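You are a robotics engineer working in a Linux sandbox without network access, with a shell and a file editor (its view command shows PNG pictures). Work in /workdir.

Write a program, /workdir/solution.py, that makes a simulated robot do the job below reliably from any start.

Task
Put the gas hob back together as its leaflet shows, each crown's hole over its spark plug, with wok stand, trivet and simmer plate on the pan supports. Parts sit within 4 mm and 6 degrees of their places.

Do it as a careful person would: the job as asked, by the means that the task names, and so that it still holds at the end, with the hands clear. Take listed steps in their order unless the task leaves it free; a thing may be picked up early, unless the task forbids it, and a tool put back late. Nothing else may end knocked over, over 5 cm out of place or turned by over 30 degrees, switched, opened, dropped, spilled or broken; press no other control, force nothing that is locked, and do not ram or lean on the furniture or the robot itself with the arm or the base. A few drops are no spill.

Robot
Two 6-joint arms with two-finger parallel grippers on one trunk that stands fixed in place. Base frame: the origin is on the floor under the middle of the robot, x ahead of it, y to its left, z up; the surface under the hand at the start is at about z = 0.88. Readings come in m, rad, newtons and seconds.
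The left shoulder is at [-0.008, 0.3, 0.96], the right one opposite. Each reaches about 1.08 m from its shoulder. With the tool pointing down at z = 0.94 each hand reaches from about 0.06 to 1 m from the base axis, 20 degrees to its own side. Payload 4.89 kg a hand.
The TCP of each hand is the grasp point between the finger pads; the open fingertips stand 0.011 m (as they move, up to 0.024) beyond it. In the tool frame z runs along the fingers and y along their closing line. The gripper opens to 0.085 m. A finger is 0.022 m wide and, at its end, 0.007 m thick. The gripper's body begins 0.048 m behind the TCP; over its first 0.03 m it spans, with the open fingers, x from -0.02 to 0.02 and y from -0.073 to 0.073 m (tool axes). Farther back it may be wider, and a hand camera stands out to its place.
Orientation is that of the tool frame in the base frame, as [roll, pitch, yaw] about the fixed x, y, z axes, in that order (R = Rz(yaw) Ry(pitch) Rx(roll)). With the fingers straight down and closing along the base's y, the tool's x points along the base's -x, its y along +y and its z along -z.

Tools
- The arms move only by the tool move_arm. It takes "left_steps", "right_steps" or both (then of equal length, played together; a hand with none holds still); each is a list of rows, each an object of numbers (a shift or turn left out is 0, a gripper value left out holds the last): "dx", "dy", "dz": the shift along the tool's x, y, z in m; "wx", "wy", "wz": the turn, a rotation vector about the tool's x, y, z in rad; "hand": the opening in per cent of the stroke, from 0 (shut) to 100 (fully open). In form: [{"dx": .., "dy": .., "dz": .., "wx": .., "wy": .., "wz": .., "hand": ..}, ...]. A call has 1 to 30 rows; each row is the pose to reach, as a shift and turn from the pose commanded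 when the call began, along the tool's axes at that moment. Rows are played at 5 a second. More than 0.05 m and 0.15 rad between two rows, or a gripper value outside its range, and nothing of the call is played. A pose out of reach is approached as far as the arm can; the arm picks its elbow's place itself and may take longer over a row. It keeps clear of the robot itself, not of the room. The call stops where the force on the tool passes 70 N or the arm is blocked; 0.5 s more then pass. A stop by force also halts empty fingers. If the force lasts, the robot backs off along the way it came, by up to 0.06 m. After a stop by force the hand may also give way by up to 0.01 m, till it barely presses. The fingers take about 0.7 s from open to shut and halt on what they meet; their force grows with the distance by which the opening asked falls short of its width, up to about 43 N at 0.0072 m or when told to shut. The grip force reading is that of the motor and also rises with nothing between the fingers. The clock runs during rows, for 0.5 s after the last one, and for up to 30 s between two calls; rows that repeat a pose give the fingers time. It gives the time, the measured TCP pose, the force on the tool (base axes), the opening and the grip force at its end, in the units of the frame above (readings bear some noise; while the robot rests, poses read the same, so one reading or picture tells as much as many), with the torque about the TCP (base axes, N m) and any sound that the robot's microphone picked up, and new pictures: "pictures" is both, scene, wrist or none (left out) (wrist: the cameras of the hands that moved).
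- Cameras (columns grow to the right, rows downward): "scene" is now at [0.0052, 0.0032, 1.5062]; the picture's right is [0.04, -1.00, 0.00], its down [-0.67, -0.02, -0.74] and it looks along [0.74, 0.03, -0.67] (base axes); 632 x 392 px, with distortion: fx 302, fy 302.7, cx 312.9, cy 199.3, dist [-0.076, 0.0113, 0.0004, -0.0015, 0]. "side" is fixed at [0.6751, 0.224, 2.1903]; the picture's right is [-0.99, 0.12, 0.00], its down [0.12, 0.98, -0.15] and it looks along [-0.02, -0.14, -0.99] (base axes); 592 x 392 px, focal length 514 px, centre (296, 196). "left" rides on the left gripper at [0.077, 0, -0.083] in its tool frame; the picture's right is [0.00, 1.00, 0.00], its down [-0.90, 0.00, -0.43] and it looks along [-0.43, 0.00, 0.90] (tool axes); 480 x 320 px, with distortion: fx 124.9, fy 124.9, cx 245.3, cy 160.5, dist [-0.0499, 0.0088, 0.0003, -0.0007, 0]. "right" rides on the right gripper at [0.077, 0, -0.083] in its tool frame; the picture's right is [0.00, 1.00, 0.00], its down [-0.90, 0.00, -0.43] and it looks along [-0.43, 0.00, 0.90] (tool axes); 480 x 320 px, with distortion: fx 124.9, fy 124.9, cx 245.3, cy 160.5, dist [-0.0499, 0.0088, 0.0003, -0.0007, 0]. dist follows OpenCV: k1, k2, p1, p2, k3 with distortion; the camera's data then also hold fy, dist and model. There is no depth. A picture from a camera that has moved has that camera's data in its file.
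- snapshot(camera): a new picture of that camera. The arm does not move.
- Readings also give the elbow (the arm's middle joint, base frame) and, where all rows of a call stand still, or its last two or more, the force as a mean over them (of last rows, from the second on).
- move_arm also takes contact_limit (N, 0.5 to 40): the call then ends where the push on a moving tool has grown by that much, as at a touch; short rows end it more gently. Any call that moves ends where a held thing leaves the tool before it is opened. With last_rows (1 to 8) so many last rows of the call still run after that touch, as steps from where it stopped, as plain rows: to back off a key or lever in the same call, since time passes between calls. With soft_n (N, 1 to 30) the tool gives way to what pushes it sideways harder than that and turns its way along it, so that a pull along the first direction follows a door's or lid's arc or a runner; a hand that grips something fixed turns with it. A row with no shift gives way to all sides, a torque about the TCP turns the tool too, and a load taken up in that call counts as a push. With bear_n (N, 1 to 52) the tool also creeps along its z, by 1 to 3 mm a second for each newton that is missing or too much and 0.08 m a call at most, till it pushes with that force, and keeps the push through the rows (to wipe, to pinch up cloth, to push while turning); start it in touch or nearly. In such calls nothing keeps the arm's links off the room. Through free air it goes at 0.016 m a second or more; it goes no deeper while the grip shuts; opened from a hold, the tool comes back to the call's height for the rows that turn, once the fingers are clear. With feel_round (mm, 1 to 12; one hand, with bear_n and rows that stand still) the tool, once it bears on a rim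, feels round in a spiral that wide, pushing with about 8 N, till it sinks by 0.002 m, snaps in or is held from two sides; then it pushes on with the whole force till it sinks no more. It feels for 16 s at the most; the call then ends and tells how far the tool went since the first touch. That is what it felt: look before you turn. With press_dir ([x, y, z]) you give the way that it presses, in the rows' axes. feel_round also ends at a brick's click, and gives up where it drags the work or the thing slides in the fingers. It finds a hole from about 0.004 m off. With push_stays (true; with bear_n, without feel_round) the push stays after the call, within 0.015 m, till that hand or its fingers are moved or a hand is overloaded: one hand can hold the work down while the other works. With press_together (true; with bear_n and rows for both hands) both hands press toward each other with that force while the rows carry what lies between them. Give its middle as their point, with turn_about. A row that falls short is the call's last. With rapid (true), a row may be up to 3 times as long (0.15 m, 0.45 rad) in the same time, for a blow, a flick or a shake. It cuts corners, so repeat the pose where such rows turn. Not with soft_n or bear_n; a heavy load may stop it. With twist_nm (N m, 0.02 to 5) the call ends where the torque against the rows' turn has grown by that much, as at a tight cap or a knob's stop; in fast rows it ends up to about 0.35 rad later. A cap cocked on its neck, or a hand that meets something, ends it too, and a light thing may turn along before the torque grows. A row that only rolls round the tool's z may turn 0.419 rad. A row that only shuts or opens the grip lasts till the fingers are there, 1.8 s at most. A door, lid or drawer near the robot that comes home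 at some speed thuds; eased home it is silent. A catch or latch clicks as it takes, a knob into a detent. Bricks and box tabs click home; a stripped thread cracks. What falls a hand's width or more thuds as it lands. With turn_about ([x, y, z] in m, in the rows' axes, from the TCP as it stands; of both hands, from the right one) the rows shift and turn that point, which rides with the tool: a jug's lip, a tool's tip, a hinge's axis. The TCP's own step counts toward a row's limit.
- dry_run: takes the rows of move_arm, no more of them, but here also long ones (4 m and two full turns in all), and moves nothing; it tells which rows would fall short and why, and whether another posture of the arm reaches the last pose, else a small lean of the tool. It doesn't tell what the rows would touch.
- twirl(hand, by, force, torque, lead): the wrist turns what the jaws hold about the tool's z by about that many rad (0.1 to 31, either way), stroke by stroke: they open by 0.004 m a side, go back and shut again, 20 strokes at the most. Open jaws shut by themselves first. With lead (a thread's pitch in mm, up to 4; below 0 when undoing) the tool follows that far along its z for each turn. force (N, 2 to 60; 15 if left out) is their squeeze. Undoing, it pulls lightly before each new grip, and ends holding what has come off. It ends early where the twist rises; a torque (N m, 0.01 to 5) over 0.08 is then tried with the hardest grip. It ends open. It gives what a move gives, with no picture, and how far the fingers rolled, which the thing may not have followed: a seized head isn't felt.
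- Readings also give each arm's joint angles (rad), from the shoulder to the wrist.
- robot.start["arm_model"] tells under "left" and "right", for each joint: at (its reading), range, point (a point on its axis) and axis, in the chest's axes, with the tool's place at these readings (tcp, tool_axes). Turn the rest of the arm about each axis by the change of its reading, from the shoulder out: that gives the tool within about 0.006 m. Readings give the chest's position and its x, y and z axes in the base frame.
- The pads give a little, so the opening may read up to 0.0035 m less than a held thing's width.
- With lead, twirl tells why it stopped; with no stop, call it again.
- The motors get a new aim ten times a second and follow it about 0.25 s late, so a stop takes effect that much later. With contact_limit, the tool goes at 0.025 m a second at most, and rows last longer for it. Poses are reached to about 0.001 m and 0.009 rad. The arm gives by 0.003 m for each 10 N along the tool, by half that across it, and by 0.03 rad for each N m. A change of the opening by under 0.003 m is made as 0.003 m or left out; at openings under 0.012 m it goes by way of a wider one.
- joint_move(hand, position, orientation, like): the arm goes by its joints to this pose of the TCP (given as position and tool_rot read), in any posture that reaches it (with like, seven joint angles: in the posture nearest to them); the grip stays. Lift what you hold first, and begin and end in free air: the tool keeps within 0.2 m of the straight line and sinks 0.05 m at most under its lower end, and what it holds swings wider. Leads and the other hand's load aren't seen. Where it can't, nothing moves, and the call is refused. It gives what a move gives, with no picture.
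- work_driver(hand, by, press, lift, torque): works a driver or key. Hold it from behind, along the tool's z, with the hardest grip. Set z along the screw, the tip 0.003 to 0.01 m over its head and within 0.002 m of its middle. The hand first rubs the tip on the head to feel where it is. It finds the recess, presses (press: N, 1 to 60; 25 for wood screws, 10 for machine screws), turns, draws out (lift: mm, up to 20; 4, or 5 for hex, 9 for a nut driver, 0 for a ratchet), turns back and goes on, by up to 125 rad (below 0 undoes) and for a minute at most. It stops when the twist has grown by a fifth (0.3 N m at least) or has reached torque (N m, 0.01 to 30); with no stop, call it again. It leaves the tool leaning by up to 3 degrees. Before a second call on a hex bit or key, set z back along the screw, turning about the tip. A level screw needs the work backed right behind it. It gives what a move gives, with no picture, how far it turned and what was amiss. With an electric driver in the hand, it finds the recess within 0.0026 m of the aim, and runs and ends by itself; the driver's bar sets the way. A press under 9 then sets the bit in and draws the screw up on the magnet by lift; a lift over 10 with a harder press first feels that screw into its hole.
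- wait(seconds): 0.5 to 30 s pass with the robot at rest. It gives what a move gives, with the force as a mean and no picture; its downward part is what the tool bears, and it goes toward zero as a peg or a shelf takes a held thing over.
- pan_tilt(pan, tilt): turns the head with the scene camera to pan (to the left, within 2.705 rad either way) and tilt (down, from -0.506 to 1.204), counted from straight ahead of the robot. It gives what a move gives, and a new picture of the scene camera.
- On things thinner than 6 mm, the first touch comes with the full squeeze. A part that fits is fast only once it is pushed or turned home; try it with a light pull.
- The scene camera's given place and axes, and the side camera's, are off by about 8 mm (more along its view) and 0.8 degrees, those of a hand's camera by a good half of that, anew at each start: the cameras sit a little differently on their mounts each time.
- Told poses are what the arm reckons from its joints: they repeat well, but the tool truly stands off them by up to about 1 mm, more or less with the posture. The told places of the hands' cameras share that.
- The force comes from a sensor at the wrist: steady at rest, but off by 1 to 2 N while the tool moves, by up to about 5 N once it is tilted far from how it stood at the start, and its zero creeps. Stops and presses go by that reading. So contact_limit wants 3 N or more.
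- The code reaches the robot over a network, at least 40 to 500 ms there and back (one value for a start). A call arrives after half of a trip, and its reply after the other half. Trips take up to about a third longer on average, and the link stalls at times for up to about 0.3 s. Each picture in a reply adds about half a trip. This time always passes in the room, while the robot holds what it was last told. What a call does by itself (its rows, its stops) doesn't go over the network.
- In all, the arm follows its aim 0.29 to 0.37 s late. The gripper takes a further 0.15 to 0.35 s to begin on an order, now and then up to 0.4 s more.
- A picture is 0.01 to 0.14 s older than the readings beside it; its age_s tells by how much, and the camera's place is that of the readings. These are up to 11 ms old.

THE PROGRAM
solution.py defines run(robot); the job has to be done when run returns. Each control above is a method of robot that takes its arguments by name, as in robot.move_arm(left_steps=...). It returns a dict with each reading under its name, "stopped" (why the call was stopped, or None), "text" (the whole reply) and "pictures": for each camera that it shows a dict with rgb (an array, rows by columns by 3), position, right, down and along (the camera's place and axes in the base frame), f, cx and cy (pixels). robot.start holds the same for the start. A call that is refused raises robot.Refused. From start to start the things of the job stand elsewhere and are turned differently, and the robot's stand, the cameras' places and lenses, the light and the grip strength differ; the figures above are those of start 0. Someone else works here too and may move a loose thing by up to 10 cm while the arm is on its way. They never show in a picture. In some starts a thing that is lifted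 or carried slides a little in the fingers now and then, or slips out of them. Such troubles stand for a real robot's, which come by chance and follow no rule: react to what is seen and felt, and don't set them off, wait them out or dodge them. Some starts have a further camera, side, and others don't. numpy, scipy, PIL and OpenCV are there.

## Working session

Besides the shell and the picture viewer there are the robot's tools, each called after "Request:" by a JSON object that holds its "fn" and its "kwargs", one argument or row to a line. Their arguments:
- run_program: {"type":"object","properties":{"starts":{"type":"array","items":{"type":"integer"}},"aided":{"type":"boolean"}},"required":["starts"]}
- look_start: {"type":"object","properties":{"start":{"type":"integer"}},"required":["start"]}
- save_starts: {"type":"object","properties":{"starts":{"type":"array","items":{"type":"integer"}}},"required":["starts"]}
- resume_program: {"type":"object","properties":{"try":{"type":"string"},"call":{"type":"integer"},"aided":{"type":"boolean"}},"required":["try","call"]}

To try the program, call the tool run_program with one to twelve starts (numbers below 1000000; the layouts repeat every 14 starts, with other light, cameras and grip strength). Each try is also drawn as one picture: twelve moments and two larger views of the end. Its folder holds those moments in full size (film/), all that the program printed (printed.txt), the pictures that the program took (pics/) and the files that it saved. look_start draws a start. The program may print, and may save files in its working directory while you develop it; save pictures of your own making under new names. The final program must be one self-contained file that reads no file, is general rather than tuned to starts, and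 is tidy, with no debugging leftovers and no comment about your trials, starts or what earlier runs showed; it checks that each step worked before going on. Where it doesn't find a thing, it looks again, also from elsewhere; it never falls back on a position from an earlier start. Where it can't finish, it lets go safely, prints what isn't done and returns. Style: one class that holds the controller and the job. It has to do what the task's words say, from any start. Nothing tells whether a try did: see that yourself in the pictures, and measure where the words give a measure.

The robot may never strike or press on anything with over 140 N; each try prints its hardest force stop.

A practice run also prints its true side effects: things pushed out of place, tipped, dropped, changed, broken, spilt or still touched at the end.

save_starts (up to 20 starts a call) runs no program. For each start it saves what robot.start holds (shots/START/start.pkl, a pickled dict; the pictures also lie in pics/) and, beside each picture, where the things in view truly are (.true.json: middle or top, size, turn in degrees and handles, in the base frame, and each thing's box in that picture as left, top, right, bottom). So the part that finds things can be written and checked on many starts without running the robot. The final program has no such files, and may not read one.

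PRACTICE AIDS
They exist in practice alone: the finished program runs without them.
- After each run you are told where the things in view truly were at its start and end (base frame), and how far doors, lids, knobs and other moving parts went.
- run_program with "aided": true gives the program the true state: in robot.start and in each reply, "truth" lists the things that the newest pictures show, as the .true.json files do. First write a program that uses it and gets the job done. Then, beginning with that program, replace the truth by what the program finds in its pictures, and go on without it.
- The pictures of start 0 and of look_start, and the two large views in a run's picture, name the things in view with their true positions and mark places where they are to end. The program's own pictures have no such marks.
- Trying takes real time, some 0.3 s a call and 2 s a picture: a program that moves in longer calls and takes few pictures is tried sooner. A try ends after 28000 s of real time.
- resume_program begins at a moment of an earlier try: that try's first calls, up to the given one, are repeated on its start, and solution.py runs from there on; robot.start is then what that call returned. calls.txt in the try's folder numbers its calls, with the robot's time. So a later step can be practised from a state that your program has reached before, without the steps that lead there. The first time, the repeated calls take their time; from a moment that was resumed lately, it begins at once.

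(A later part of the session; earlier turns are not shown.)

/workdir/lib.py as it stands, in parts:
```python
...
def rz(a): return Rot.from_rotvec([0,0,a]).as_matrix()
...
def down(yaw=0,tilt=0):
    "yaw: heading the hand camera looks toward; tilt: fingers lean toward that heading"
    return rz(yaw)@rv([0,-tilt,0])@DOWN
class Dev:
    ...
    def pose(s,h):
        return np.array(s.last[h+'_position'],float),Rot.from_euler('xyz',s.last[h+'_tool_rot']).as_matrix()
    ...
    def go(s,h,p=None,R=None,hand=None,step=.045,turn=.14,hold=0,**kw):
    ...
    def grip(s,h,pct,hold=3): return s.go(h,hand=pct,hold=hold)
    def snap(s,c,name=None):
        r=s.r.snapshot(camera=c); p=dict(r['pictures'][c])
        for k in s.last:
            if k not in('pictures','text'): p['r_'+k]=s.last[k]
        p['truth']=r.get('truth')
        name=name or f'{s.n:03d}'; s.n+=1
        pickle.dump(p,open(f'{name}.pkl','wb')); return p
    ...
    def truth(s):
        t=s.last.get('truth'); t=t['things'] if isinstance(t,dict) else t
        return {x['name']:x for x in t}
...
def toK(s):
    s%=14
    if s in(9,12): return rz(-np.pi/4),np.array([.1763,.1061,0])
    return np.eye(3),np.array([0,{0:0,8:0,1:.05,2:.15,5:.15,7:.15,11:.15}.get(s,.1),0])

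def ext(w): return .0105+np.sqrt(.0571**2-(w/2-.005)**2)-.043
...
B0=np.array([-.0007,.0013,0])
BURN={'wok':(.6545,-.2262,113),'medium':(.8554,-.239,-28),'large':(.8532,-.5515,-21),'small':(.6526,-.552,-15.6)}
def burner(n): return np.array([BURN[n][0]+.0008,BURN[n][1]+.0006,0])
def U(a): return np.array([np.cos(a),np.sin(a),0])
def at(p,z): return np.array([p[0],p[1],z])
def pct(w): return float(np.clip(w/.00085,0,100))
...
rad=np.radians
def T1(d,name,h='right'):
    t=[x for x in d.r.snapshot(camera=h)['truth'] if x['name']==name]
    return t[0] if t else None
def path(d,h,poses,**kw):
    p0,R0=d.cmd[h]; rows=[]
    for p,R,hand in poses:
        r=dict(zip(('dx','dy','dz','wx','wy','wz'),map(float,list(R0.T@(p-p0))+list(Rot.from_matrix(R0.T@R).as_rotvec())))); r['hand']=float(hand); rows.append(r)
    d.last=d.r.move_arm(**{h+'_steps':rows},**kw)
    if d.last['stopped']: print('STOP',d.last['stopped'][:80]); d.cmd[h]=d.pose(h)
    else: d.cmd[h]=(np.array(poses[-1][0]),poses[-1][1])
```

```bash
cd /workdir && cat runs/022_start0/solution.py && echo ------- && cat runs/020_start0/solution.py && cat mont.py
```

```text
import sys,os; sys.path.insert(0,'/workdir')
from lib import *
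def run(robot):
    d=Dev(robot); T=d.truth(); h='right'
    d.go('left',[.3,.35,1.3],down(0))
    def st(tag,name):
        L=d.last; t=d.truth().get(name) or T1(d,name,h) or {}; print(tag,L[h+'_position'],L[h+'_grip_width'],L[h+'_ft_force'],t.get('centre'),t.get('yaw'),t.get('tilt')); return t
    def feel(R):
        p0,R0=d.cmd[h]; d.last=robot.move_arm(right_steps=[dict(dx=0)]*3,bear_n=8,feel_round=4,press_dir=list(R0.T@[0,0,-1.])); d.cmd[h]=d.pose(h); print('FEEL',d.last['stopped'],d.last['text'][:300].replace('\n','|'))
    # large crown
    name='large burner crown'; c=np.array(T[name]['centre'])+B0; y0=rad(T[name]['yaw']); yaw=rad(45); beta=rad(10); back=.013
    R=down(yaw-np.pi,-beta); k=R@[-.011,0,.0108]; p=c-back*U(yaw); z0=.8974-back*np.tan(beta)
    d.go(h,[.6,-.05,1.1],down(-1.2)); d.go(h,[.72,.05,1.0],R,hand=100); d.go(h,at(p,.91)-k,R); d.go(h,at(p,.90)-k,R); d.go(h,at(p,z0-.020)-k,R,step=.004,hold=1); st('wedge',name)
    off=at(c,.88)-d.pose(h)[0]
    d.go(h,at(p,.93)-k,R,step=.01)
    b=burner('large'); turn=rad(BURN['large'][2])-y0; R2=rz(turn)@R; off=rz(turn)@off
    d.go(h,[.75,-.15,.95],rz(turn/2)@R); d.go(h,at(b,.92)-off,R2); b=b+[0,.002,0]
    d.go(h,at(b,.905)-off,R2); d.go(h,at(b,.88)-off,R2,step=.002,contact_limit=4); st('touch',name)
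    feel(R2); st('felt',name)
    p=d.pose(h)[0]
    for s in (.004,.008,.012,.016,.025):
        d.go(h,p-U(yaw+turn)*s,R2,step=.002,hold=1); st(f'out{s}',name)
    d.go(h,at(p-U(yaw+turn)*.025,.97),R2); tr(d,h,name,'end')
    # small crown
    name='small burner crown'; c=np.array(T[name]['centre'])+B0; y0=rad(T[name]['yaw']); R=down(.3)
    d.go(h,at(c,1.0),R,hand=pct(.065)); d.go(h,at(c,.93),R); d.go(h,at(c,.889+ext(.047)),R,step=.005); d.grip(h,0)
    d.go(h,at(c,.97),R); b=burner('small'); R2=down(.3+rad(BURN['small'][2])-y0); b2=b+[.002,.001,0]
    d.go(h,at(b2,.945),R2); d.go(h,at(b2,.933),R2); d.go(h,at(b2,.90),R2,step=.002,contact_limit=3); st('touch',name); feel(R2); st('felt',name)
    d.grip(h,pct(.065)); d.go(h,at(b,.96),R2,hand=pct(.075)); st('s_end',name)
    # small cap
    name='small burner cap'; w=.0531; c=np.array(T[name]['centre'])+B0; R=down(rad(-20))
    d.go(h,at(c,.98),R,hand=pct(w+.007)); d.go(h,at(c,.91),R); p=at(c,.8805+ext(w)); d.go(h,p,R,step=.004); d.go(h,p,R); d.grip(h,pct(w-.004)); st('c_shut',name)
    d.go(h,at(c,.95),R,step=.006); d.go(h,at(b,.95),R,step=.03); st('c_over',name)
    for off in (0,.002,.003,.005,.008,-.002,-.003):
        q=b+[off,0,0]; d.go(h,at(q,.935),R,step=.01); d.go(h,at(q,.91),R,step=.002,contact_limit=3); st(f'cap{off}',name); d.go(h,at(q,.935),R,step=.01)
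    d.go(h,at(b,.935),R); d.go(h,at(b,.91),R,step=.002,contact_limit=3); d.grip(h,pct(.07)); d.go(h,at(b,.95),R); tr(d,h,name,'c_end')
    # medium cap out of the way
    name='medium burner cap'; w=.0735; c=np.array(T[name]['centre'])+B0; R=down(rad(-70))
    d.go(h,at(c,.98),R,hand=pct(w+.007)); d.go(h,at(c,.91),R); p=at(c,.8805+ext(w)); d.go(h,p,R,step=.004); d.go(h,p,R); d.grip(h,pct(w-.004)); st('m_shut',name)
    d.go(h,p+[0,0,.02],R,step=.005); q=np.array([.79,.075,p[2]+.001]); d.go(h,q+[0,0,.02],down(.5),step=.02); d.go(h,q,down(.5),step=.005); d.grip(h,100); d.go(h,at(q,.95),down(.5)); st('m_end',name)
    # large cap: V push to the hob edge
    name='large burner cap'; c=np.array(T[name]['centre'])+B0; R=down(rad(-90)); w=.05; edge=-.1015+.0006; back=np.sqrt(.0497**2-(w/2)**2)+.011; z=.881+ext(w)
    d.go(h,[c[0]-.005,c[1]+back+.003,.95],R,hand=pct(w)); d.go(h,[c[0]-.005,c[1]+back+.003,z],R,step=.01); d.go(h,[c[0]+.005,edge+.0497+back-.006,z],R,step=.004,contact_limit=5); t=st('pushed',name)
    d.go(h,d.pose(h)[0]+[0,.004,.03],R); d.snap(h,'pushed')
-------
import sys,os; sys.path.insert(0,'/workdir')
from lib import *
def pit(th,s=1):
    "tool pitched th below level toward +x, closing in the x-z plane"
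    return down(0,np.pi/2-th)@rz(s*np.pi/2)
def run(robot):
    d=Dev(robot); T=d.truth(); h='right'
    d.go('left',[.3,.35,1.3],down(0)); d.last=robot.pan_tilt(pan=-.4,tilt=.65)
    for name,y,s in (('right pan support',-.63,-1),('left pan support',-.33,-1)):
        c=np.array(T[name]['centre']); a=rad(14); n=np.array([np.cos(a),0,-np.sin(a)]); u=np.array([np.sin(a),0,np.cos(a)])
        bar=c+.1975*u-.012*n; bar[1]=y; hinge=bar-.398*u; R=pit(a,s); dep=.008
        d.go(h,[.7,y,1.25],down(s*-np.pi/2*-1*-1,0) if 0 else pit(rad(60),s),hand=pct(.04)); d.go(h,bar-.1*n,R); d.snap(h,name[0]+'_pre'); print(d.last[h+'_joint angles'])
        d.go(h,bar-dep*n,R,step=.01,contact_limit=4); d.grip(h,0); tr(d,h,name,name[0]+'_shut')
        def pose(ph,th):
            R=pit(rad(th),s); return hinge+.398*np.array([-np.cos(rad(ph)),0,np.sin(rad(ph))])+[0,0,.008*np.cos(rad(min(ph,90)))]-dep*R[:,2],R,0
        ph0,th0=104,14
        for ph,th in ((90,14),(75,14),(60,14),(45,14),(30,14),(14,14),(10,35),(7,55),(5,75),(3,90)):
            path(d,h,[pose(ph0+(ph-ph0)*k/5,th0+(th-th0)*k/5) for k in range(1,6)]); ph0,th0=ph,th
            L=d.last; t=d.truth()[name]; print(ph,th,L[h+'_position'],L[h+'_grip_width'],L[h+'_ft_force'],L[h+'_ft_torque'],t['centre'],t['yaw'],t['tilt'])
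            if ph in(14,3): d.snap(h,f'{name[0]}_{ph}')
            if L['stopped']: break
        p=d.pose(h)[0]; R=d.cmd[h][1]; d.go(h,at(p,.90),R,step=.002,contact_limit=8); show(d,h,'down'); d.grip(h,pct(.025)); d.go(h,at(p,1.0),R); tr(d,h,name,name[0]+'_end')
    for j,(x,y) in enumerate([(.68,-.27),(.85,-.27),(.85,-.55),(.68,-.55)]):
        d.go(h,[x,y,1.05],down(0,.3),hand=100); d.snap(h,f'top{j}')
    d.go(h,[.55,-.22,.96],down(-.3,.9)); d.snap(h,'side0')
    d.go(h,[.4,-.3,1.25],down(0))
import sys,pickle,numpy as np,cv2
# mont.py out scale cols gamma files... ; optional crop by env
import os
out=sys.argv[1]; sc=float(sys.argv[2]); cols=int(sys.argv[3]); g=float(sys.argv[4]); ims=[]
crop=[int(x) for x in os.environ['CROP'].split(',')] if 'CROP' in os.environ else None
for f in sys.argv[5:]:
    im=pickle.load(open(f,'rb'))['rgb'][:,:,::-1] if f.endswith('pkl') else cv2.imread(f)
    if crop: im=im[crop[1]:crop[3],crop[0]:crop[2]]
    im=cv2.resize(np.ascontiguousarray(im),None,fx=sc,fy=sc,interpolation=cv2.INTER_CUBIC)
    im=(255*(im/255.)**g).astype(np.uint8)
    cv2.putText(im,os.path.basename(f)[:-4],(3,14),0,.5,(0,255,255),1); ims.append(im)
h=max(i.shape[0] for i in ims); w=max(i.shape[1] for i in ims); rows=-(-len(ims)//cols)
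M=np.zeros((rows*h,cols*w,3),np.uint8)
for k,im in enumerate(ims): M[k//cols*h:k//cols*h+im.shape[0],k%cols*w:k%cols*w+im.shape[1]]=im
cv2.imwrite(out,M)
```

View /workdir/start0/pics/000_scene.png

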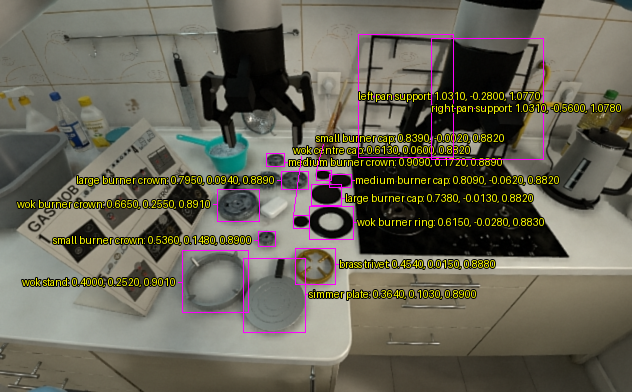

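View /workdir/start0/pics/000_side.png

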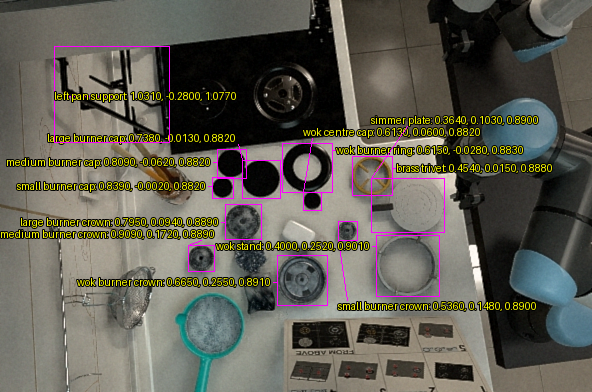

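```bash
cd /workdir && cat > lay.py <<'E'
from lib import *
import json,glob
def truthK(s):
    T={}
    for f in glob.glob(f'shots/{s}/pics/*.true.json'):
        j=json.load(open(f)); j=j['things'] if isinstance(j,dict) else j
        for t in j: T[t['name']]=t
    R,t=toK(s); out={}
    for n,x in T.items():
        out[n]=(R.T@(np.array(x['centre'])-t),x.get('yaw',0)+(45 if s in(9,12) else 0),x)
    return out
if __name__=='__main__':
    A=[truthK(s) for s in range(14)]
    for n in A[0]:
        print(n[:18].ljust(18),' '.join('%3d,%4d@%4d'%(a[n][0][0]*1000,a[n][0][1]*1000,a[n][1]) if n in a else '      -     ' for a in A[:7]))
        print(' '*18,' '.join('%3d,%4d@%4d'%(a[n][0][0]*1000,a[n][0][1]*1000,a[n][1]) if n in a else '      -     ' for a in A[7:]))
    print(A[0]['simmer plate'][2])
E
python lay.py
```

```text
medium burner crow 909, 172@  86 914, 128@ 154 910, 188@-175 918, 100@ -25 887, 114@ 175 918, 110@  97 918, 136@-117
                   910, 129@   3 921, 173@ 114 921,  98@  92 918,  95@  89 911, 101@ -14 933, 119@ -68 914, 143@  96
medium burner cap  809, -62@ -90 809, -62@ -90 827, -51@ -94 809, -62@ -90 809, -62@ -90 809, -62@ -90 809, -62@ -90
                   809, -62@ -90 809, -62@ -90 809, -61@ -90 809, -62@ -90 809, -62@ -90 809, -61@ -90 809, -62@ -90
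wok burner crown   665, 255@ -98 673, 247@ -90 650, 293@ -89 577, 279@ -72 673, 246@ -90 651, 258@ -82 673, 246@ -90
                   656, 270@ -95 672, 247@ -90 668, 282@ -91 673, 246@ -90 664, 264@ -92 673, 247@ -90 602, 282@ -92
wok centre cap     613,  60@ -90 518, 222@  19 540, 270@   8 574,  65@ -90 557, 208@ 149 613,  60@ -90 613,  60@ -90
                   607,  61@ -92 541, 272@ -73 554, 276@  70 529, 283@  31 541, 210@ -41 537, 264@ 190 608,  52@ -90
wok burner ring    615, -28@ -90 589,  -2@  83 615, -27@ -90 577, -23@ -90 605, -18@ -93 615, -27@ -90 615, -28@ -90
                   606, -27@ -92 608, -20@ -92 615, -27@ -90 609, -14@ -93 587, -19@-100 615, -27@ -90 611, -35@ -90
large burner crown 795,  94@-153 795,  92@-153 795,  93@-153 795,  93@-153 795,  93@-153 795,  93@-153 795,  93@-153
                   795,  93@-153 808,  95@-162 799,  95@ 203 795,  93@-153 795,  93@-153 795,  93@ 207 795,  93@-153
large burner cap   738, -13@ -90 738, -13@ -90 738, -12@ -90 722, -33@ -90 738, -13@ -90 738, -12@ -90 738, -13@ -90
                   738, -12@ -90 738, -13@ -90 738, -13@ -90 738, -13@ -90 738, -12@ -90 738, -13@ -90 738, -13@ -90
small burner crown 536, 148@ -10 559, 121@ -27 546, 172@ -12 552, 137@   2 544, 123@   8 545, 142@  -4 544, 107@   4
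                   552, 133@ -15 531, 151@   0 570, 110@   2 555, 136@  25 531, 134@  -3 549, 150@  15 564, 161@  37
small burner cap   839,  -2@ -90 839,  -2@ -90 938,  94@-148 839,  -2@ -90 839,  -2@ -90 839,  -2@ -90 839,  -2@ -90
                   839,  -2@ -90 839,  -2@ -90 839,   0@ -90 839,  -2@ -90 839,  -2@ -90 839,   0@ -90 839,  -2@ -90
left pan support   1031,-280@ -89 1031,-280@ -89 1031,-280@ -89 1031,-280@ -89 1031,-280@ -89 1031,-280@ -89 1031,-280@ -89
                   1031,-280@ -89 1031,-280@ -89 1032,-278@ -89 1031,-280@ -89 1031,-280@ -89 1032,-278@ -89 1031,-280@ -89
right pan support  1031,-560@ -90 1031,-561@ -90 1031,-561@ -90 1031,-561@ -90 1031,-561@ -90 1031,-561@ -90 1031,-561@ -90
                   1031,-561@ -90 1031,-560@ -90 1031,-559@ -90 1031,-561@ -90 1031,-561@ -90 1031,-559@ -90 1031,-561@ -90
wok stand          400, 252@ -77 352, 258@ -84 346, 256@ -80 361, 253@ -81 407, 241@ -84 477, 265@ -88 377, 252@ -83
                   424, 246@ -91 406, 244@ -92 368, 262@ -91 380, 253@ -78 410, 270@ -90 396, 256@ -87 384, 247@-101
brass trivet       454,  15@ -93 440,  -2@ -90 470,  21@-106 436,  -4@ -91 453,  17@ -77 460,  25@ -78 451,  17@ -91
                   438,  -3@ -95 440,   2@ -91 465,  18@ -94 468,   1@ -99 422,  40@ -55 470,  26@ -84 472,  33@ -92
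simmer plate       364, 103@ 133 359,  79@ 142 347,  83@ 135 351,  71@ 131 359,  92@ 132 367, 131@ 146 376, 109@ 150
                   393, 109@ 160 369,  91@ 134 383, 101@ 153 392, 100@ 117 358, 142@ 142 378,  94@ 132 367,  97@ 135
{'name': 'simmer plate', 'centre': [0.364, 0.103, 0.89], 'size': [0.158, 0.158, 0.02], 'yaw': 133.0, 'tilt': 0, 'foot_top_z': [0.88, 0.899], 'box': [231, 100, 268, 149]}
```

```bash
cd /workdir && cat > solution.py <<'E'
import sys,os; sys.path.insert(0,'/workdir')
from lib import *
def run(robot):
    d=Dev(robot); T=d.truth(); h='right'
    def st(tag,name,h='right'):
        L=d.last; t=d.truth().get(name) or T1(d,name,h) or {}; print(tag,L[h+'_position'],L[h+'_grip_width'],L[h+'_ft_force'],t.get('centre'),t.get('yaw'),t.get('tilt')); return t
    def feel(h):
        p0,R0=d.cmd[h]; d.last=robot.move_arm(**{h+'_steps':[dict(dx=0)]*3},bear_n=8,feel_round=4,press_dir=list(R0.T@[0,0,-1.])); d.cmd[h]=d.pose(h); print('FEEL',(d.last['stopped'] or '')[-90:])
    d.go('right',[.4,-.4,1.2],down(0))
    # left: medium crown relay
    h='left'; name='medium burner crown'; c=np.array(T[name]['centre']); R=down(0); w=.0648; z=.888+ext(w)
    d.go(h,[.7,.17,1.1],R,hand=100); d.go(h,at(c,.97),R); d.snap(h,'l_med'); d.go(h,at(c,.925),R); d.go(h,at(c,z),R,step=.005); d.grip(h,0); st('m_shut',name,h)
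    d.go(h,at(c,.98),R,step=.02); q=np.array([.537,-.14,0]); R=down(rad(-50)); d.go(h,at(q,.98),R); d.go(h,at(q,z+.012),R); d.go(h,at(q,z-.003),R,step=.003,contact_limit=4); st('m_down',name,h)
    d.grip(h,100); d.go(h,at(q,1.0),R); m=st('m_relay',name,h)
    # left: wok crown
    name='wok burner crown'; c=np.array(T[name]['centre']); y0=rad(T[name]['yaw']); R=down(rad(-20)); z=.896+ext(.0405)
    d.go(h,at(c,1.02),R,hand=pct(.052)); d.snap(h,'l_wok'); d.go(h,at(c,.935),R); d.go(h,at(c,z),R,step=.005); d.grip(h,0); st('w_shut',name,h)
    d.go(h,at(c,.99),R,step=.02); b=burner('wok')-B0; R=down(rad(-20-88)-y0); d.go(h,at(b,.97),R); d.go(h,at(b,z+.025),R); d.go(h,at(b,z-.02),R,step=.002,contact_limit=4); st('w_touch',name,h); feel(h); st('w_felt',name,h)
    d.grip(h,pct(.052)); d.go(h,at(b,1.0),R); d.snap(h,'w_end'); st('w_end',name,h); d.go(h,[.4,.3,1.25],down(0))
    # right: medium crown
    h='right'; name='medium burner crown'; c=np.array(m['centre'])+B0; y0=rad(m['yaw']); R=down(rad(30)); z=.893+ext(w)
    d.go(h,at(c,1.0),R,hand=100); d.go(h,at(c,.93),R); d.go(h,at(c,z),R,step=.005); d.grip(h,0); st('m_shut',name)
    d.go(h,at(c,.98),R,step=.02); b=burner('medium'); R=down(rad(30+BURN['medium'][2])-y0); d.go(h,at(b,.97),R); d.go(h,at(b,z+.018),R); d.go(h,at(b,z-.01),R,step=.002,contact_limit=4); st('m_touch',name); feel(h); st('m_felt',name)
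    d.grip(h,100); d.go(h,at(b,1.0),R); d.snap(h,'m_end'); st('m_end',name)
    # large crown
    name='large burner crown'; c=np.array(T[name]['centre'])+B0; y0=rad(T[name]['yaw']); yaw=rad(45); beta=rad(10); back=.013
    R=down(yaw-np.pi,-beta); k=R@[-.011,0,.0108]; p=c-back*U(yaw); z0=.8974-back*np.tan(beta)
    d.go(h,[.65,-.05,1.05],down(-1.6)); d.go(h,[.72,.05,1.0],R,hand=100); d.go(h,at(p,.91)-k,R); d.go(h,at(p,.90)-k,R); d.go(h,at(p,z0-.020)-k,R,step=.004,hold=1); st('wedge',name)
    off=at(c,.88)-d.pose(h)[0]
    d.go(h,at(p,.945)-k,R,step=.01)
    b=burner('large'); turn=rad(BURN['large'][2])-y0; R2=rz(turn)@R; off=rz(turn)@off
    d.go(h,[.75,-.15,.96],rz(turn/2)@R); d.go(h,at(b,.93)-off,R2)
    d.go(h,at(b,.905)-off,R2); d.go(h,at(b,.88)-off,R2,step=.002,contact_limit=4); st('touch',name)
    feel(h); st('felt',name)
    p=d.pose(h)[0]; d.go(h,p-U(yaw+turn)*.025,R2,step=.003); d.go(h,at(p-U(yaw+turn)*.025,.97),R2); st('l_end',name)
    # small crown
    name='small burner crown'; c=np.array(T[name]['centre'])+B0; y0=rad(T[name]['yaw']); R=down(.3)
    d.go(h,at(c,1.0),R,hand=pct(.065)); d.go(h,at(c,.93),R); d.go(h,at(c,.889+ext(.047)),R,step=.005); d.grip(h,0)
    d.go(h,at(c,.97),R); b=burner('small'); R2=down(.3+rad(BURN['small'][2])-y0)
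    d.go(h,at(b,.96),R2); d.go(h,at(b,.933),R2); d.go(h,at(b,.90),R2,step=.002,contact_limit=3); st('touch',name); feel(h); st('felt',name)
    d.grip(h,pct(.065)); d.go(h,at(b,.97),R2,hand=pct(.075)); st('s_end',name)
    def cap(name,w,yaw,bn,offs,top):
        c=np.array(T[name]['centre'])+B0; R=down(rad(yaw)); b=burner(bn)
        d.go(h,at(c,.98),R,hand=pct(w+.007)); d.go(h,at(c,.91),R); p=at(c,.8805+ext(w)); d.go(h,p,R,step=.004); d.go(h,p,R); d.grip(h,pct(w-.004)); st('c_shut',name)
        d.go(h,at(c,.92),R,step=.006); d.go(h,at(c,.96),R,step=.02); d.go(h,at(b,.96),R,step=.03); st('c_over',name); hi=top+ext(w)+.008
        for off in offs:
            q=b+U(rad(yaw+90))*off; d.go(h,at(q,hi),R,step=.01); d.go(h,at(q,hi-.025),R,step=.002,contact_limit=3); st(f'cap{off}',name); d.go(h,at(q,hi),R,step=.01)
        d.go(h,at(b,hi),R); d.go(h,at(b,hi-.025),R,step=.002,contact_limit=3); d.grip(h,pct(w+.008)); d.go(h,at(b,.97),R); d.snap(h,'e_'+bn); st('c_end',name)
    cap('medium burner cap',.0741,-70,'medium',(0,.002,.004,.007,-.002,-.004),.907)
    cap('small burner cap',.0531,-20,'small',(0,.002,.004,.007,-.002,-.004),.907)
    d.go(h,[.6,-.1,1.05],down(0,.2),hand=100); d.snap(h,'ring')
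E
```

```text
(no output)
```

Request:
{"fn": "run_program", "kwargs": {
  "starts": [0],
  "aided": true
}}

```text
start 0: the program ran to its end; ended at 355 s after 180 calls; force stops 0; side effects: none; picture: runs/023_start0/film.png
truly, at the start (base frame, m): medium burner crown middle [0.909, 0.172, 0.889], turned 86.0 degrees; medium burner cap middle [0.809, -0.062, 0.882], turned -90.0 degrees; wok burner crown middle [0.665, 0.255, 0.891], turned -98.0 degrees; wok centre cap middle [0.613, 0.06, 0.882], turned -90.0 degrees; wok burner ring middle [0.615, -0.028, 0.883], turned -90.0 degrees; large burner crown middle [0.795, 0.094, 0.889], turned -153.0 degrees; large burner cap middle [0.738, -0.013, 0.882], turned -90.0 degrees; small burner crown middle [0.536, 0.148, 0.89], turned -10.0 degrees; small burner cap middle [0.839, -0.002, 0.882], turned -90.0 degrees; left pan support middle [1.031, -0.28, 1.077], turned -89.0 degrees; right pan support middle [1.031, -0.56, 1.078], turned -90.0 degrees; wok stand middle [0.4, 0.252, 0.901], turned -77.0 degrees; brass trivet middle [0.454, 0.015, 0.888], turned -93.0 degrees; simmer plate middle [0.364, 0.103, 0.89], turned 133.0 degrees
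truly, at the end (base frame, m): medium burner crown middle [0.961, 0.175, 0.889], turned 96.0 degrees; medium burner cap middle [0.857, -0.239, 0.9], turned -91.0 degrees; wok burner crown middle [0.654, -0.228, 0.904], turned -89.0 degrees; wok centre cap middle [0.613, 0.06, 0.882], turned -90.0 degrees; wok burner ring middle [0.615, -0.028, 0.883], turned -90.0 degrees; large burner crown middle [0.855, -0.552, 0.9], turned -21.0 degrees; large burner cap middle [0.737, -0.013, 0.882], turned -90.0 degrees; small burner crown middle [0.653, -0.553, 0.897], turned -16.0 degrees; small burner cap middle [0.653, -0.552, 0.908], turned -90.0 degrees; left pan support middle [1.031, -0.28, 1.077], turned -89.0 degrees; right pan support middle [1.031, -0.56, 1.078], turned -90.0 degrees; wok stand middle [0.4, 0.252, 0.901], turned -77.0 degrees; brass trivet middle [0.454, 0.015, 0.888], turned -93.0 degrees; simmer plate middle [0.364, 0.103, 0.89], turned 133.0 degrees; soap bar middle [0.659, 0.143, 0.893], turned -36.0 degrees; medium burner knob middle [0.533, -0.39, 0.896], turned to 0.0 degrees (shut 0.0, open 270.0)
truly, parts that move: medium burner knob turns from 0 (shut) to 270 (open) degrees: 0 at the start, 0 to 0 on the way, 0 at the end; wok burner knob turns from 0 (shut) to 270 (open) degrees: 0 at the start, 0 to 0 on the way, 0 at the end; top pan unit pan drawer slides from 0 (shut) to 475 (open) mm: 0 at the start, 0 to 0 on the way, 0 at the end; gas cock turns from 90 (shut) to 0 (open) degrees: 90 at the start, 90 to 90 on the way, 90 at the end; large burner knob turns from 0 (shut) to 270 (open) degrees: 0 at the start, 0 to 0 on the way, 0 at the end; small burner knob turns from 0 (shut) to 270 (open) degrees: 0 at the start, 0 to 0 on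 the way, 0 at the end
n, tilt: [0.035, 0.735]
m_end [0.8532, -0.2349, 0.9946] 0.0849 [-0.1, -0.1, -0.2] [0.961, 0.175, 0.889] 96.0 0
wedge [0.7921, 0.0927, 0.9065] 0.0864 [-2.1, -0.1, 32.0] [0.795, 0.094, 0.889] -153.0 0
touch [0.8576, -0.5506, 0.9177] 0.0864 [0.3, 0.2, 1.2] [0.855, -0.552, 0.9] -21.0 0
FEEL 
felt [0.8592, -0.5512, 0.9179] 0.0861 [-6.2, 4.2, 9.0] [0.855, -0.552, 0.9] -20.0 0
short right [ 0.884 -0.553  0.918] [ 0.885 -0.554  0.913] head pan, tilt: [0.035, 0.735]
l_end [0.8843, -0.5528, 0.9702] 0.0849 [-0.2, 0.5, 1.0] [0.855, -0.552, 0.9] -21.0 0
touch [0.6535, -0.5522, 0.9279] 0.0477 [-0.2, 0.4, 1.0] [0.652, -0.553, 0.907] -16.0 0
FEEL ank and bears again, or is held from two sides; the commanded pose is now the measured one
felt [0.6539, -0.5515, 0.9184] 0.0477 [0.3, 0.9, 0.5] [0.653, -0.553, 0.897] -16.0 0
s_end [0.6536, -0.5514, 0.9698] 0.0753 [-0.4, 0.2, -0.4] [0.653, -0.553, 0.897] -16.0 0
c_shut [0.8079, -0.0606, 0.896] 0.0741 [-0.6, -0.6, 0.9] [0.809, -0.062, 0.882] -90.0 0
c_over [0.8573, -0.2378, 0.9598] 0.0741 [-0.3, 0.1, -0.6] [0.858, -0.24, 0.946] -89.0 0
cap0 [0.8564, -0.2382, 0.9171] 0.0741 [-0.7, 0.6, -0.6] [0.857, -0.24, 0.903] -90.0 10
cap0.002 [0.8583, -0.2374, 0.9144] 0.0741 [0.0, 0.0, 0.0] [0.859, -0.239, 0.901] -90.0 10
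cap0.004 [0.8604, -0.2364, 0.9143] 0.0741 [-0.9, -0.3, 0.1] [0.861, -0.238, 0.901] -90.0 10
cap0.007 [0.8633, -0.2365, 0.9139] 0.0741 [0.3, -1.1, -0.6] [0.864, -0.238, 0.9] -90.0 9
cap-0.002 [0.8541, -0.2387, 0.9145] 0.0741 [-1.0, -0.2, 0.5] [0.855, -0.24, 0.901] -90.0 10
cap-0.004 [0.8526, -0.2395, 0.9139] 0.0741 [-1.2, 0.0, 0.9] [0.853, -0.241, 0.9] -90.0 9
c_end [0.8563, -0.2382, 0.9696] 0.0825 [0.5, -0.3, -0.6] [0.857, -0.239, 0.9] -91.0 10
c_shut [0.8385, -0.0015, 0.9009] 0.0531 [0.3, -0.6, -0.1] [0.838, -0.002, 0.882] -90.0 0
c_over [0.6537, -0.5518, 0.9581] 0.0531 [-0.7, 0.5, -0.6] [0.653, -0.553, 0.94] -90.0 0
cap0 [0.6533, -0.5516, 0.9262] 0.0531 [0.0, 0.5, 1.3] [0.653, -0.552, 0.908] -90.0 0
cap0.002 [0.6541, -0.5487, 0.928] 0.0531 [0.3, 0.6, -0.3] [0.653, -0.549, 0.91] -90.0 0
cap0.004 [0.6542, -0.5477, 0.928] 0.0531 [-0.6, 0.3, 0.4] [0.653, -0.548, 0.91] -90.0 0
cap0.007 [0.6556, -0.5446, 0.9283] 0.0531 [-0.5, -0.2, 0.9] [0.655, -0.545, 0.91] -90.0 0
cap-0.002 [0.6528, -0.553, 0.9261] 0.0531 [-0.3, 0.6, 1.6] [0.652, -0.553, 0.908] -90.0 0
cap-0.004 [0.6518, -0.5545, 0.928] 0.0531 [0.6, -0.4, 0.6] [0.651, -0.555, 0.91] -90.0 0
c_end [0.6529, -0.5516, 0.9698] 0.0612 [-0.1, 0.1, -0.4] [0.653, -0.552, 0.908] -90.0 0
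```

```bash
cd /workdir && head -22 runs/023_start0/printed.txt | cut -c1-200; python mont.py v/a.png 1.3 2 .7 runs/023_start0/{l_med,l_wok,w_end,ring}.pkl
```

```text
m_shut [0.9086, 0.1717, 0.9055] 0.0 [0.2, 0.2, -0.2] [0.961, 0.175, 0.889] 96.0 0
m_down [0.5368, -0.1406, 0.9098] 0.0 [-0.3, 0.2, 1.1] [0.961, 0.175, 0.889] 96.0 0
m_relay [0.5368, -0.1401, 0.9995] 0.0852 [0.1, 0.2, -0.5] [0.961, 0.175, 0.889] 96.0 0
w_shut [0.6648, 0.255, 0.9206] 0.0399 [-2.2, -1.0, 7.7] [0.665, 0.255, 0.891] -98.0 0
w_touch [0.6564, -0.2274, 0.933] 0.0399 [-0.4, -0.1, -1.8] [0.657, -0.227, 0.904] -89.0 0
FEEL 
w_felt [0.6537, -0.228, 0.9326] 0.0399 [-0.4, 2.6, 6.7] [0.654, -0.227, 0.904] -89.0 0
short left [ 0.656 -0.227  1.   ] [ 0.656 -0.228  0.996] head pan, tilt: [0.035, 0.735]
w_end [0.6556, -0.2275, 0.9956] 0.0525 [0.3, 0.4, -0.4] [0.654, -0.228, 0.904] -89.0 0
short left [0.4  0.3  1.25] [0.397 0.298 1.252] head pan, tilt: [0.035, 0.735]
short right [0.96  0.176 1.   ] [0.799 0.01  1.056] head pan, tilt: [0.035, 0.735]
short right [0.96  0.176 0.93 ] [0.8   0.012 1.054] head pan, tilt: [0.035, 0.735]
short right [0.88  0.094 0.982] [0.802 0.015 1.051] head pan, tilt: [0.035, 0.735]
short right [0.881 0.095 0.981] [0.804 0.017 1.047] head pan, tilt: [0.035, 0.735]
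short right [0.882 0.097 0.979] [0.805 0.019 1.045] head pan, tilt: [0.035, 0.735]
short right [0.883 0.098 0.978] [0.807 0.021 1.041] head pan, tilt: [0.035, 0.735]
short right [0.884 0.099 0.976] [0.808 0.024 1.038] head pan, tilt: [0.035, 0.735]
short right [0.884 0.1   0.974] [0.81  0.026 1.035] head pan, tilt: [0.035, 0.735]
short right [0.885 0.101 0.973] [0.812 0.028 1.032] head pan, tilt: [0.035, 0.735]
short right [0.886 0.102 0.971] [0.814 0.03  1.029] head pan, tilt: [0.035, 0.735]
short right [0.887 0.103 0.97 ] [0.815 0.032 1.026] head pan, tilt: [0.035, 0.735]
short right [0.888 0.104 0.968] [0.816 0.034 1.023] head pan, tilt: [0.035, 0.735]
```

View /workdir/v/a.png

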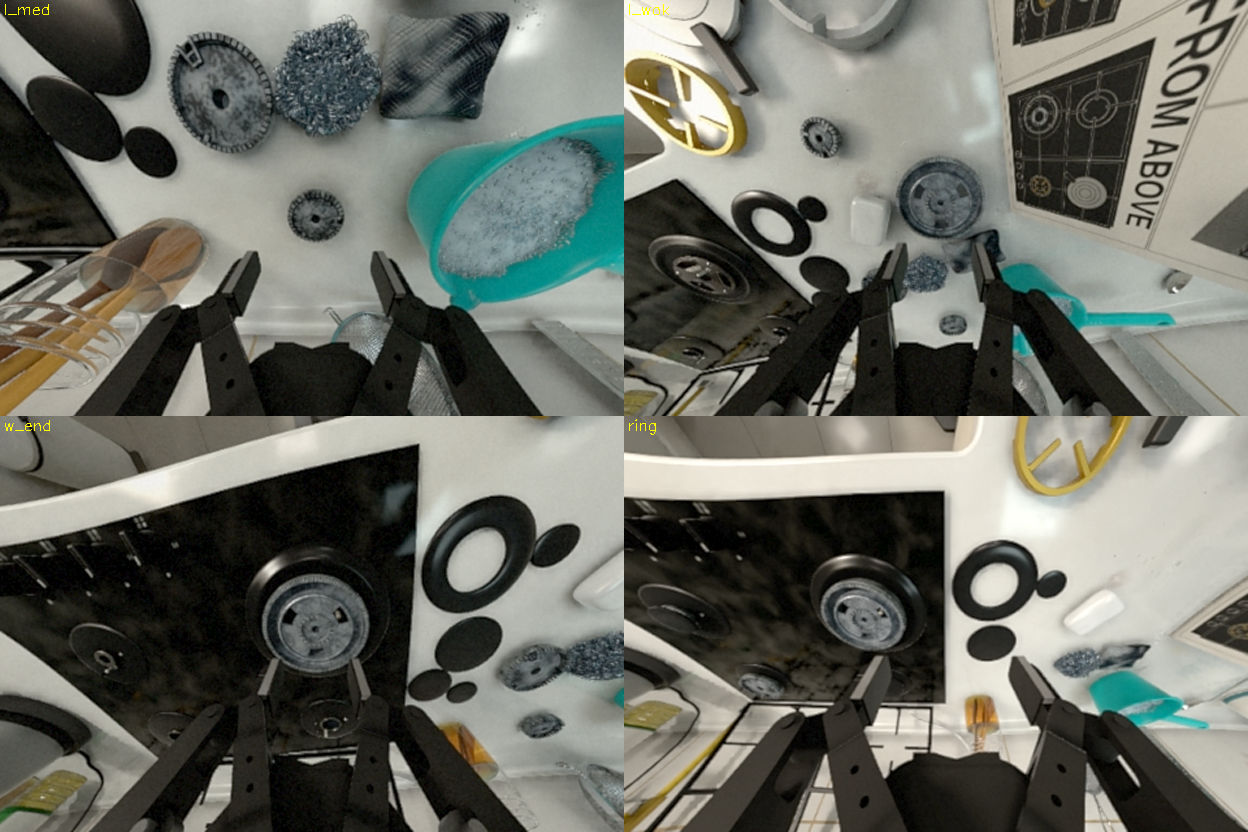

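```bash
cd /workdir
cat > solution.py <<'E'
import sys,os; sys.path.insert(0,'/workdir')
from lib import *
def run(robot):
    d=Dev(robot); h='right'; T={x['name']:x for x in robot.snapshot(camera=h)['truth']}
    def st(tag,name,h='right'):
        L=d.last; t=d.truth().get(name) or T1(d,name,h) or {}; print(tag,L[h+'_position'],L[h+'_grip_width'],L[h+'_ft_force'],t.get('centre'),t.get('yaw'),t.get('tilt')); return t
    name='wok burner ring'; c=np.array(T[name]['centre'])+B0; b=burner('wok')+[0,-.0005,0]; w=.03
    yaw=rad(-90); R=down(yaw); o=U(rad(180))*.0505; z=.8805+ext(w)
    d.go(h,at(c+o,.97),R,hand=pct(.042)); d.go(h,at(c+o,z+.012),R); d.go(h,at(c+o,z),R,step=.003,contact_limit=4); st('r_at',name); d.grip(h,pct(w-.006)); st('r_shut',name); d.snap(h,'r_shut')
    d.go(h,at(c+o,.93),R,step=.006); st('r_up',name); d.go(h,at(c+o,.965),R,step=.02); d.go(h,at(b+o,.965),R,step=.03); st('r_over',name); hi=z+.04
    for off in (0,.002,.004,.007,-.002,-.004):
        q=b+o+U(rad(90))*off; d.go(h,at(q,hi),R,step=.01); d.go(h,at(q,hi-.025),R,step=.002,contact_limit=3); st(f'ring{off}',name); d.go(h,at(q,hi),R,step=.01)
    q=b+o; d.go(h,at(q,hi),R); d.go(h,at(q,hi-.025),R,step=.002,contact_limit=3); d.grip(h,pct(w+.008)); d.go(h,at(q,.98),R); d.snap(h,'e_ring'); st('r_end',name)
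    def cap(name,w,yaw,bn,offs,top):
        c=np.array(T[name]['centre'])+B0; R=down(rad(yaw)); b=burner(bn)+[0,-.0005,0]
        d.go(h,at(c,.98),R,hand=pct(w+.007)); d.go(h,at(c,.91),R); p=at(c,.8805+ext(w)); d.go(h,p,R,step=.004); d.go(h,p,R); d.grip(h,pct(w-.004)); st('c_shut',name)
        d.go(h,at(c,.92),R,step=.006); d.go(h,at(c,.96),R,step=.02); d.go(h,at(b,.96),R,step=.03); st('c_over',name); hi=top+ext(w)+.008
        for off in offs:
            q=b+U(rad(yaw+90))*off; d.go(h,at(q,hi),R,step=.01); d.go(h,at(q,hi-.025),R,step=.002,contact_limit=3); st(f'cap{off}',name); d.go(h,at(q,hi),R,step=.01)
        d.go(h,at(b,hi),R); d.go(h,at(b,hi-.025),R,step=.002,contact_limit=3); d.grip(h,pct(w+.008)); d.go(h,at(b,.97),R); d.snap(h,'e_'+bn); st('c_end',name)
    cap('wok centre cap',.0465,-20,'wok',(0,.002,.004,-.002,-.004),.915)
    name='large burner cap'; c=np.array(T[name]['centre'])+B0; R=down(rad(-90)); w=.05; edge=-.1015+.0006; back=np.sqrt(.0497**2-(w/2)**2)+.011; z=.881+ext(w)
    d.go(h,[c[0],c[1]+back+.003,.96],R,hand=pct(w)); d.go(h,[c[0],c[1]+back+.003,z+.01],R); d.go(h,[c[0],c[1]+back+.003,z],R,step=.004); d.go(h,[c[0],edge+.0497+back-.006,z],R,step=.004,contact_limit=5); t=st('pushed',name)
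    d.go(h,d.pose(h)[0]+[0,.004,.05],R); d.snap(h,'pushed')
E
tail -3 runs/023_start0/calls.txt | cut -c1-150
```

```text
178 350.2 s snapshot
179 354.3 s move_arm
180 354.6 s snapshot
```

Request:
{"fn": "resume_program", "kwargs": {
  "try": "023_start0",
  "call": 179,
  "aided": true
}}

```text
start 0: the program ran to its end; ended at 452 s after 66 calls; force stops 0; side effects: none; picture: runs/024_start0/film.png
truly, at the start (base frame, m): medium burner crown middle [0.909, 0.172, 0.889], turned 86.0 degrees; medium burner cap middle [0.809, -0.062, 0.882], turned -90.0 degrees; wok burner crown middle [0.665, 0.255, 0.891], turned -98.0 degrees; wok centre cap middle [0.613, 0.06, 0.882], turned -90.0 degrees; wok burner ring middle [0.615, -0.028, 0.883], turned -90.0 degrees; large burner crown middle [0.795, 0.094, 0.889], turned -153.0 degrees; large burner cap middle [0.738, -0.013, 0.882], turned -90.0 degrees; small burner crown middle [0.536, 0.148, 0.89], turned -10.0 degrees; small burner cap middle [0.839, -0.002, 0.882], turned -90.0 degrees; left pan support middle [1.031, -0.28, 1.077], turned -89.0 degrees; right pan support middle [1.031, -0.56, 1.078], turned -90.0 degrees; wok stand middle [0.4, 0.252, 0.901], turned -77.0 degrees; brass trivet middle [0.454, 0.015, 0.888], turned -93.0 degrees; simmer plate middle [0.364, 0.103, 0.89], turned 133.0 degrees
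truly, at the end (base frame, m): medium burner crown middle [0.961, 0.175, 0.889], turned 96.0 degrees; medium burner cap middle [0.857, -0.239, 0.9], turned -91.0 degrees; wok burner crown middle [0.655, -0.227, 0.904], turned -89.0 degrees; wok centre cap middle [0.654, -0.227, 0.916], turned -89.0 degrees; wok burner ring middle [0.655, -0.227, 0.917], turned -88.0 degrees; large burner crown middle [0.855, -0.552, 0.9], turned -21.0 degrees; large burner cap middle [0.737, -0.052, 0.882], turned -90.0 degrees; small burner crown middle [0.653, -0.553, 0.897], turned -16.0 degrees; small burner cap middle [0.653, -0.552, 0.908], turned -90.0 degrees; left pan support middle [1.031, -0.28, 1.077], turned -89.0 degrees; right pan support middle [1.031, -0.56, 1.078], turned -90.0 degrees; wok stand middle [0.4, 0.252, 0.901], turned -77.0 degrees; brass trivet middle [0.454, 0.015, 0.888], turned -93.0 degrees; simmer plate middle [0.364, 0.103, 0.89], turned 133.0 degrees; soap bar middle [0.659, 0.143, 0.893], turned -36.0 degrees; steel wool scourer middle [0.786, 0.182, 0.896]
truly, parts that move: medium burner knob turns from 0 (shut) to 270 (open) degrees: 0 at the start, 0 to 0 on the way, 0 at the end; wok burner knob turns from 0 (shut) to 270 (open) degrees: 0 at the start, 0 to 0 on the way, 0 at the end; top pan unit pan drawer slides from 0 (shut) to 475 (open) mm: 0 at the start, 0 to 0 on the way, 0 at the end; gas cock turns from 90 (shut) to 0 (open) degrees: 90 at the start, 90 to 90 on the way, 90 at the end; large burner knob turns from 0 (shut) to 270 (open) degrees: 0 at the start, 0 to 0 on the way, 0 at the end; small burner knob turns from 0 (shut) to 270 (open) degrees: 0 at the start, 0 to 0 on the way, 0 at the end
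r_at [0.564, -0.0259, 0.9046] 0.0423 [0.3, -0.3, 0.3] [0.615, -0.028, 0.883] -90.0 0
r_shut [0.5641, -0.0259, 0.9048] 0.0324 [0.2, 0.6, -0.4] [0.614, -0.027, 0.883] -89.0 0
r_up [0.5635, -0.0275, 0.9297] 0.0324 [0.0, -0.3, -2.4] [0.613, -0.028, 0.908] -89.0 1
r_over [0.6045, -0.2263, 0.9644] 0.0324 [-0.6, -1.0, -2.0] [0.654, -0.227, 0.943] -89.0 0
ring0 [0.6051, -0.2263, 0.938] 0.0324 [-0.3, 0.2, -2.1] [0.655, -0.227, 0.916] -89.0 0
ring0.002 [0.6048, -0.2247, 0.9394] 0.0324 [-0.1, -0.4, -1.7] [0.654, -0.226, 0.917] -89.0 0
ring0.004 [0.6043, -0.2219, 0.9396] 0.0324 [0.2, -0.5, -2.1] [0.654, -0.223, 0.918] -89.0 1
ring0.007 [0.6042, -0.2189, 0.9396] 0.0324 [0.3, -0.5, -1.9] [0.653, -0.219, 0.918] -88.0 1
ring-0.002 [0.6047, -0.2277, 0.9387] 0.0324 [0.2, -0.1, -2.0] [0.654, -0.228, 0.917] -89.0 0
ring-0.004 [0.6046, -0.2297, 0.9395] 0.0324 [-0.1, -0.4, -1.6] [0.654, -0.231, 0.918] -89.0 0
r_end [0.605, -0.2255, 0.98] 0.0375 [-0.1, -0.9, -0.6] [0.655, -0.227, 0.917] -88.0 1
c_shut [0.6124, 0.0616, 0.9022] 0.0465 [-0.1, 0.0, -0.2] [0.612, 0.061, 0.882] -92.0 0
c_over [0.6546, -0.2261, 0.9592] 0.0459 [-0.5, 0.4, -0.9] [0.654, -0.227, 0.938] -90.0 0
cap0 [0.6555, -0.2262, 0.9383] 0.0459 [0.2, 0.2, 0.7] [0.654, -0.227, 0.917] -90.0 0
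cap0.002 [0.6563, -0.2238, 0.9381] 0.0459 [0.0, -0.2, 0.7] [0.655, -0.224, 0.917] -90.0 0
cap0.004 [0.6568, -0.2226, 0.9403] 0.0459 [-0.5, 0.5, 0.6] [0.656, -0.223, 0.919] -90.0 0
cap-0.002 [0.6539, -0.2284, 0.9382] 0.0459 [-0.2, -0.5, -0.3] [0.653, -0.229, 0.917] -90.0 0
cap-0.004 [0.6543, -0.23, 0.9411] 0.0459 [-0.1, -0.4, 0.9] [0.653, -0.231, 0.92] -89.0 1
c_end [0.6551, -0.2258, 0.9697] 0.0552 [0.6, -0.4, -0.2] [0.654, -0.227, 0.916] -89.0 3
pushed [0.7362, 0.002, 0.902] 0.0504 [-0.1, 2.1, -0.3] [0.737, -0.052, 0.882] -90.0 0
```

```bash
cd /workdir && tail -3 runs/024_start0/calls.txt | cut -c1-150
cat > solution.py <<'E'
import sys,os; sys.path.insert(0,'/workdir')
from lib import *
def run(robot):
    d=Dev(robot); h='right'; name='large burner cap'; T={x['name']:x for x in robot.snapshot(camera=h)['truth']}
    def st(tag,name=name,h='right'):
        L=d.last; t=d.truth().get(name) or T1(d,name,h) or {}; print(tag,L[h+'_position'],L[h+'_grip_width'],L[h+'_ft_force'],t.get('centre'),t.get('yaw'),t.get('tilt')); return t
    c=np.array(T[name]['centre'])+B0; e=np.array([0,-1.,0]); Z=np.array([0,0,1.]); D=.099
    def tool(r):
        y=e*np.cos(r)+Z*np.sin(r); z=e*np.sin(r)-Z*np.cos(r); y=-y; return np.column_stack([np.cross(y,z),y,z])
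    r=rad(4.5); R=tool(r); k=R@[0,.0426,.0108]
    P=at(c-e*(D/2+.003),.88)
    d.go(h,P-k+[0,0,.06],R,hand=100); d.go(h,P-k+[0,0,.008],R); d.go(h,P-k-[0,0,.004],R,step=.002,contact_limit=3); st('floor')
    P=d.pose(h)[0]+k; d.go(h,P-k+e*.008,R,step=.002,contact_limit=4); st('side'); P=d.pose(h)[0]+k; C=P+e*D; d.snap(h,'side')
    d.go(h,P-k+e*.002,R,step=.002,hold=1); st('press')
    for th in (3,6,10,15,20,25,30,35,40,50,60,70,80):
        t=rad(th); P=C+(D-.002)*(-e*np.cos(t)+Z*np.sin(t)); p0=d.cmd[h][0]
        path(d,h,[(p0+(P-k-p0)*j/3,R,100) for j in (1,2,3)]); x=st(f'th{th}')
        if th in(10,30,60): d.snap(h,f'th{th}')
        if th>5 and x['tilt']<1: break
E
```

```text
243 450.1 s move_arm
244 451.4 s move_arm
245 451.7 s snapshot
```

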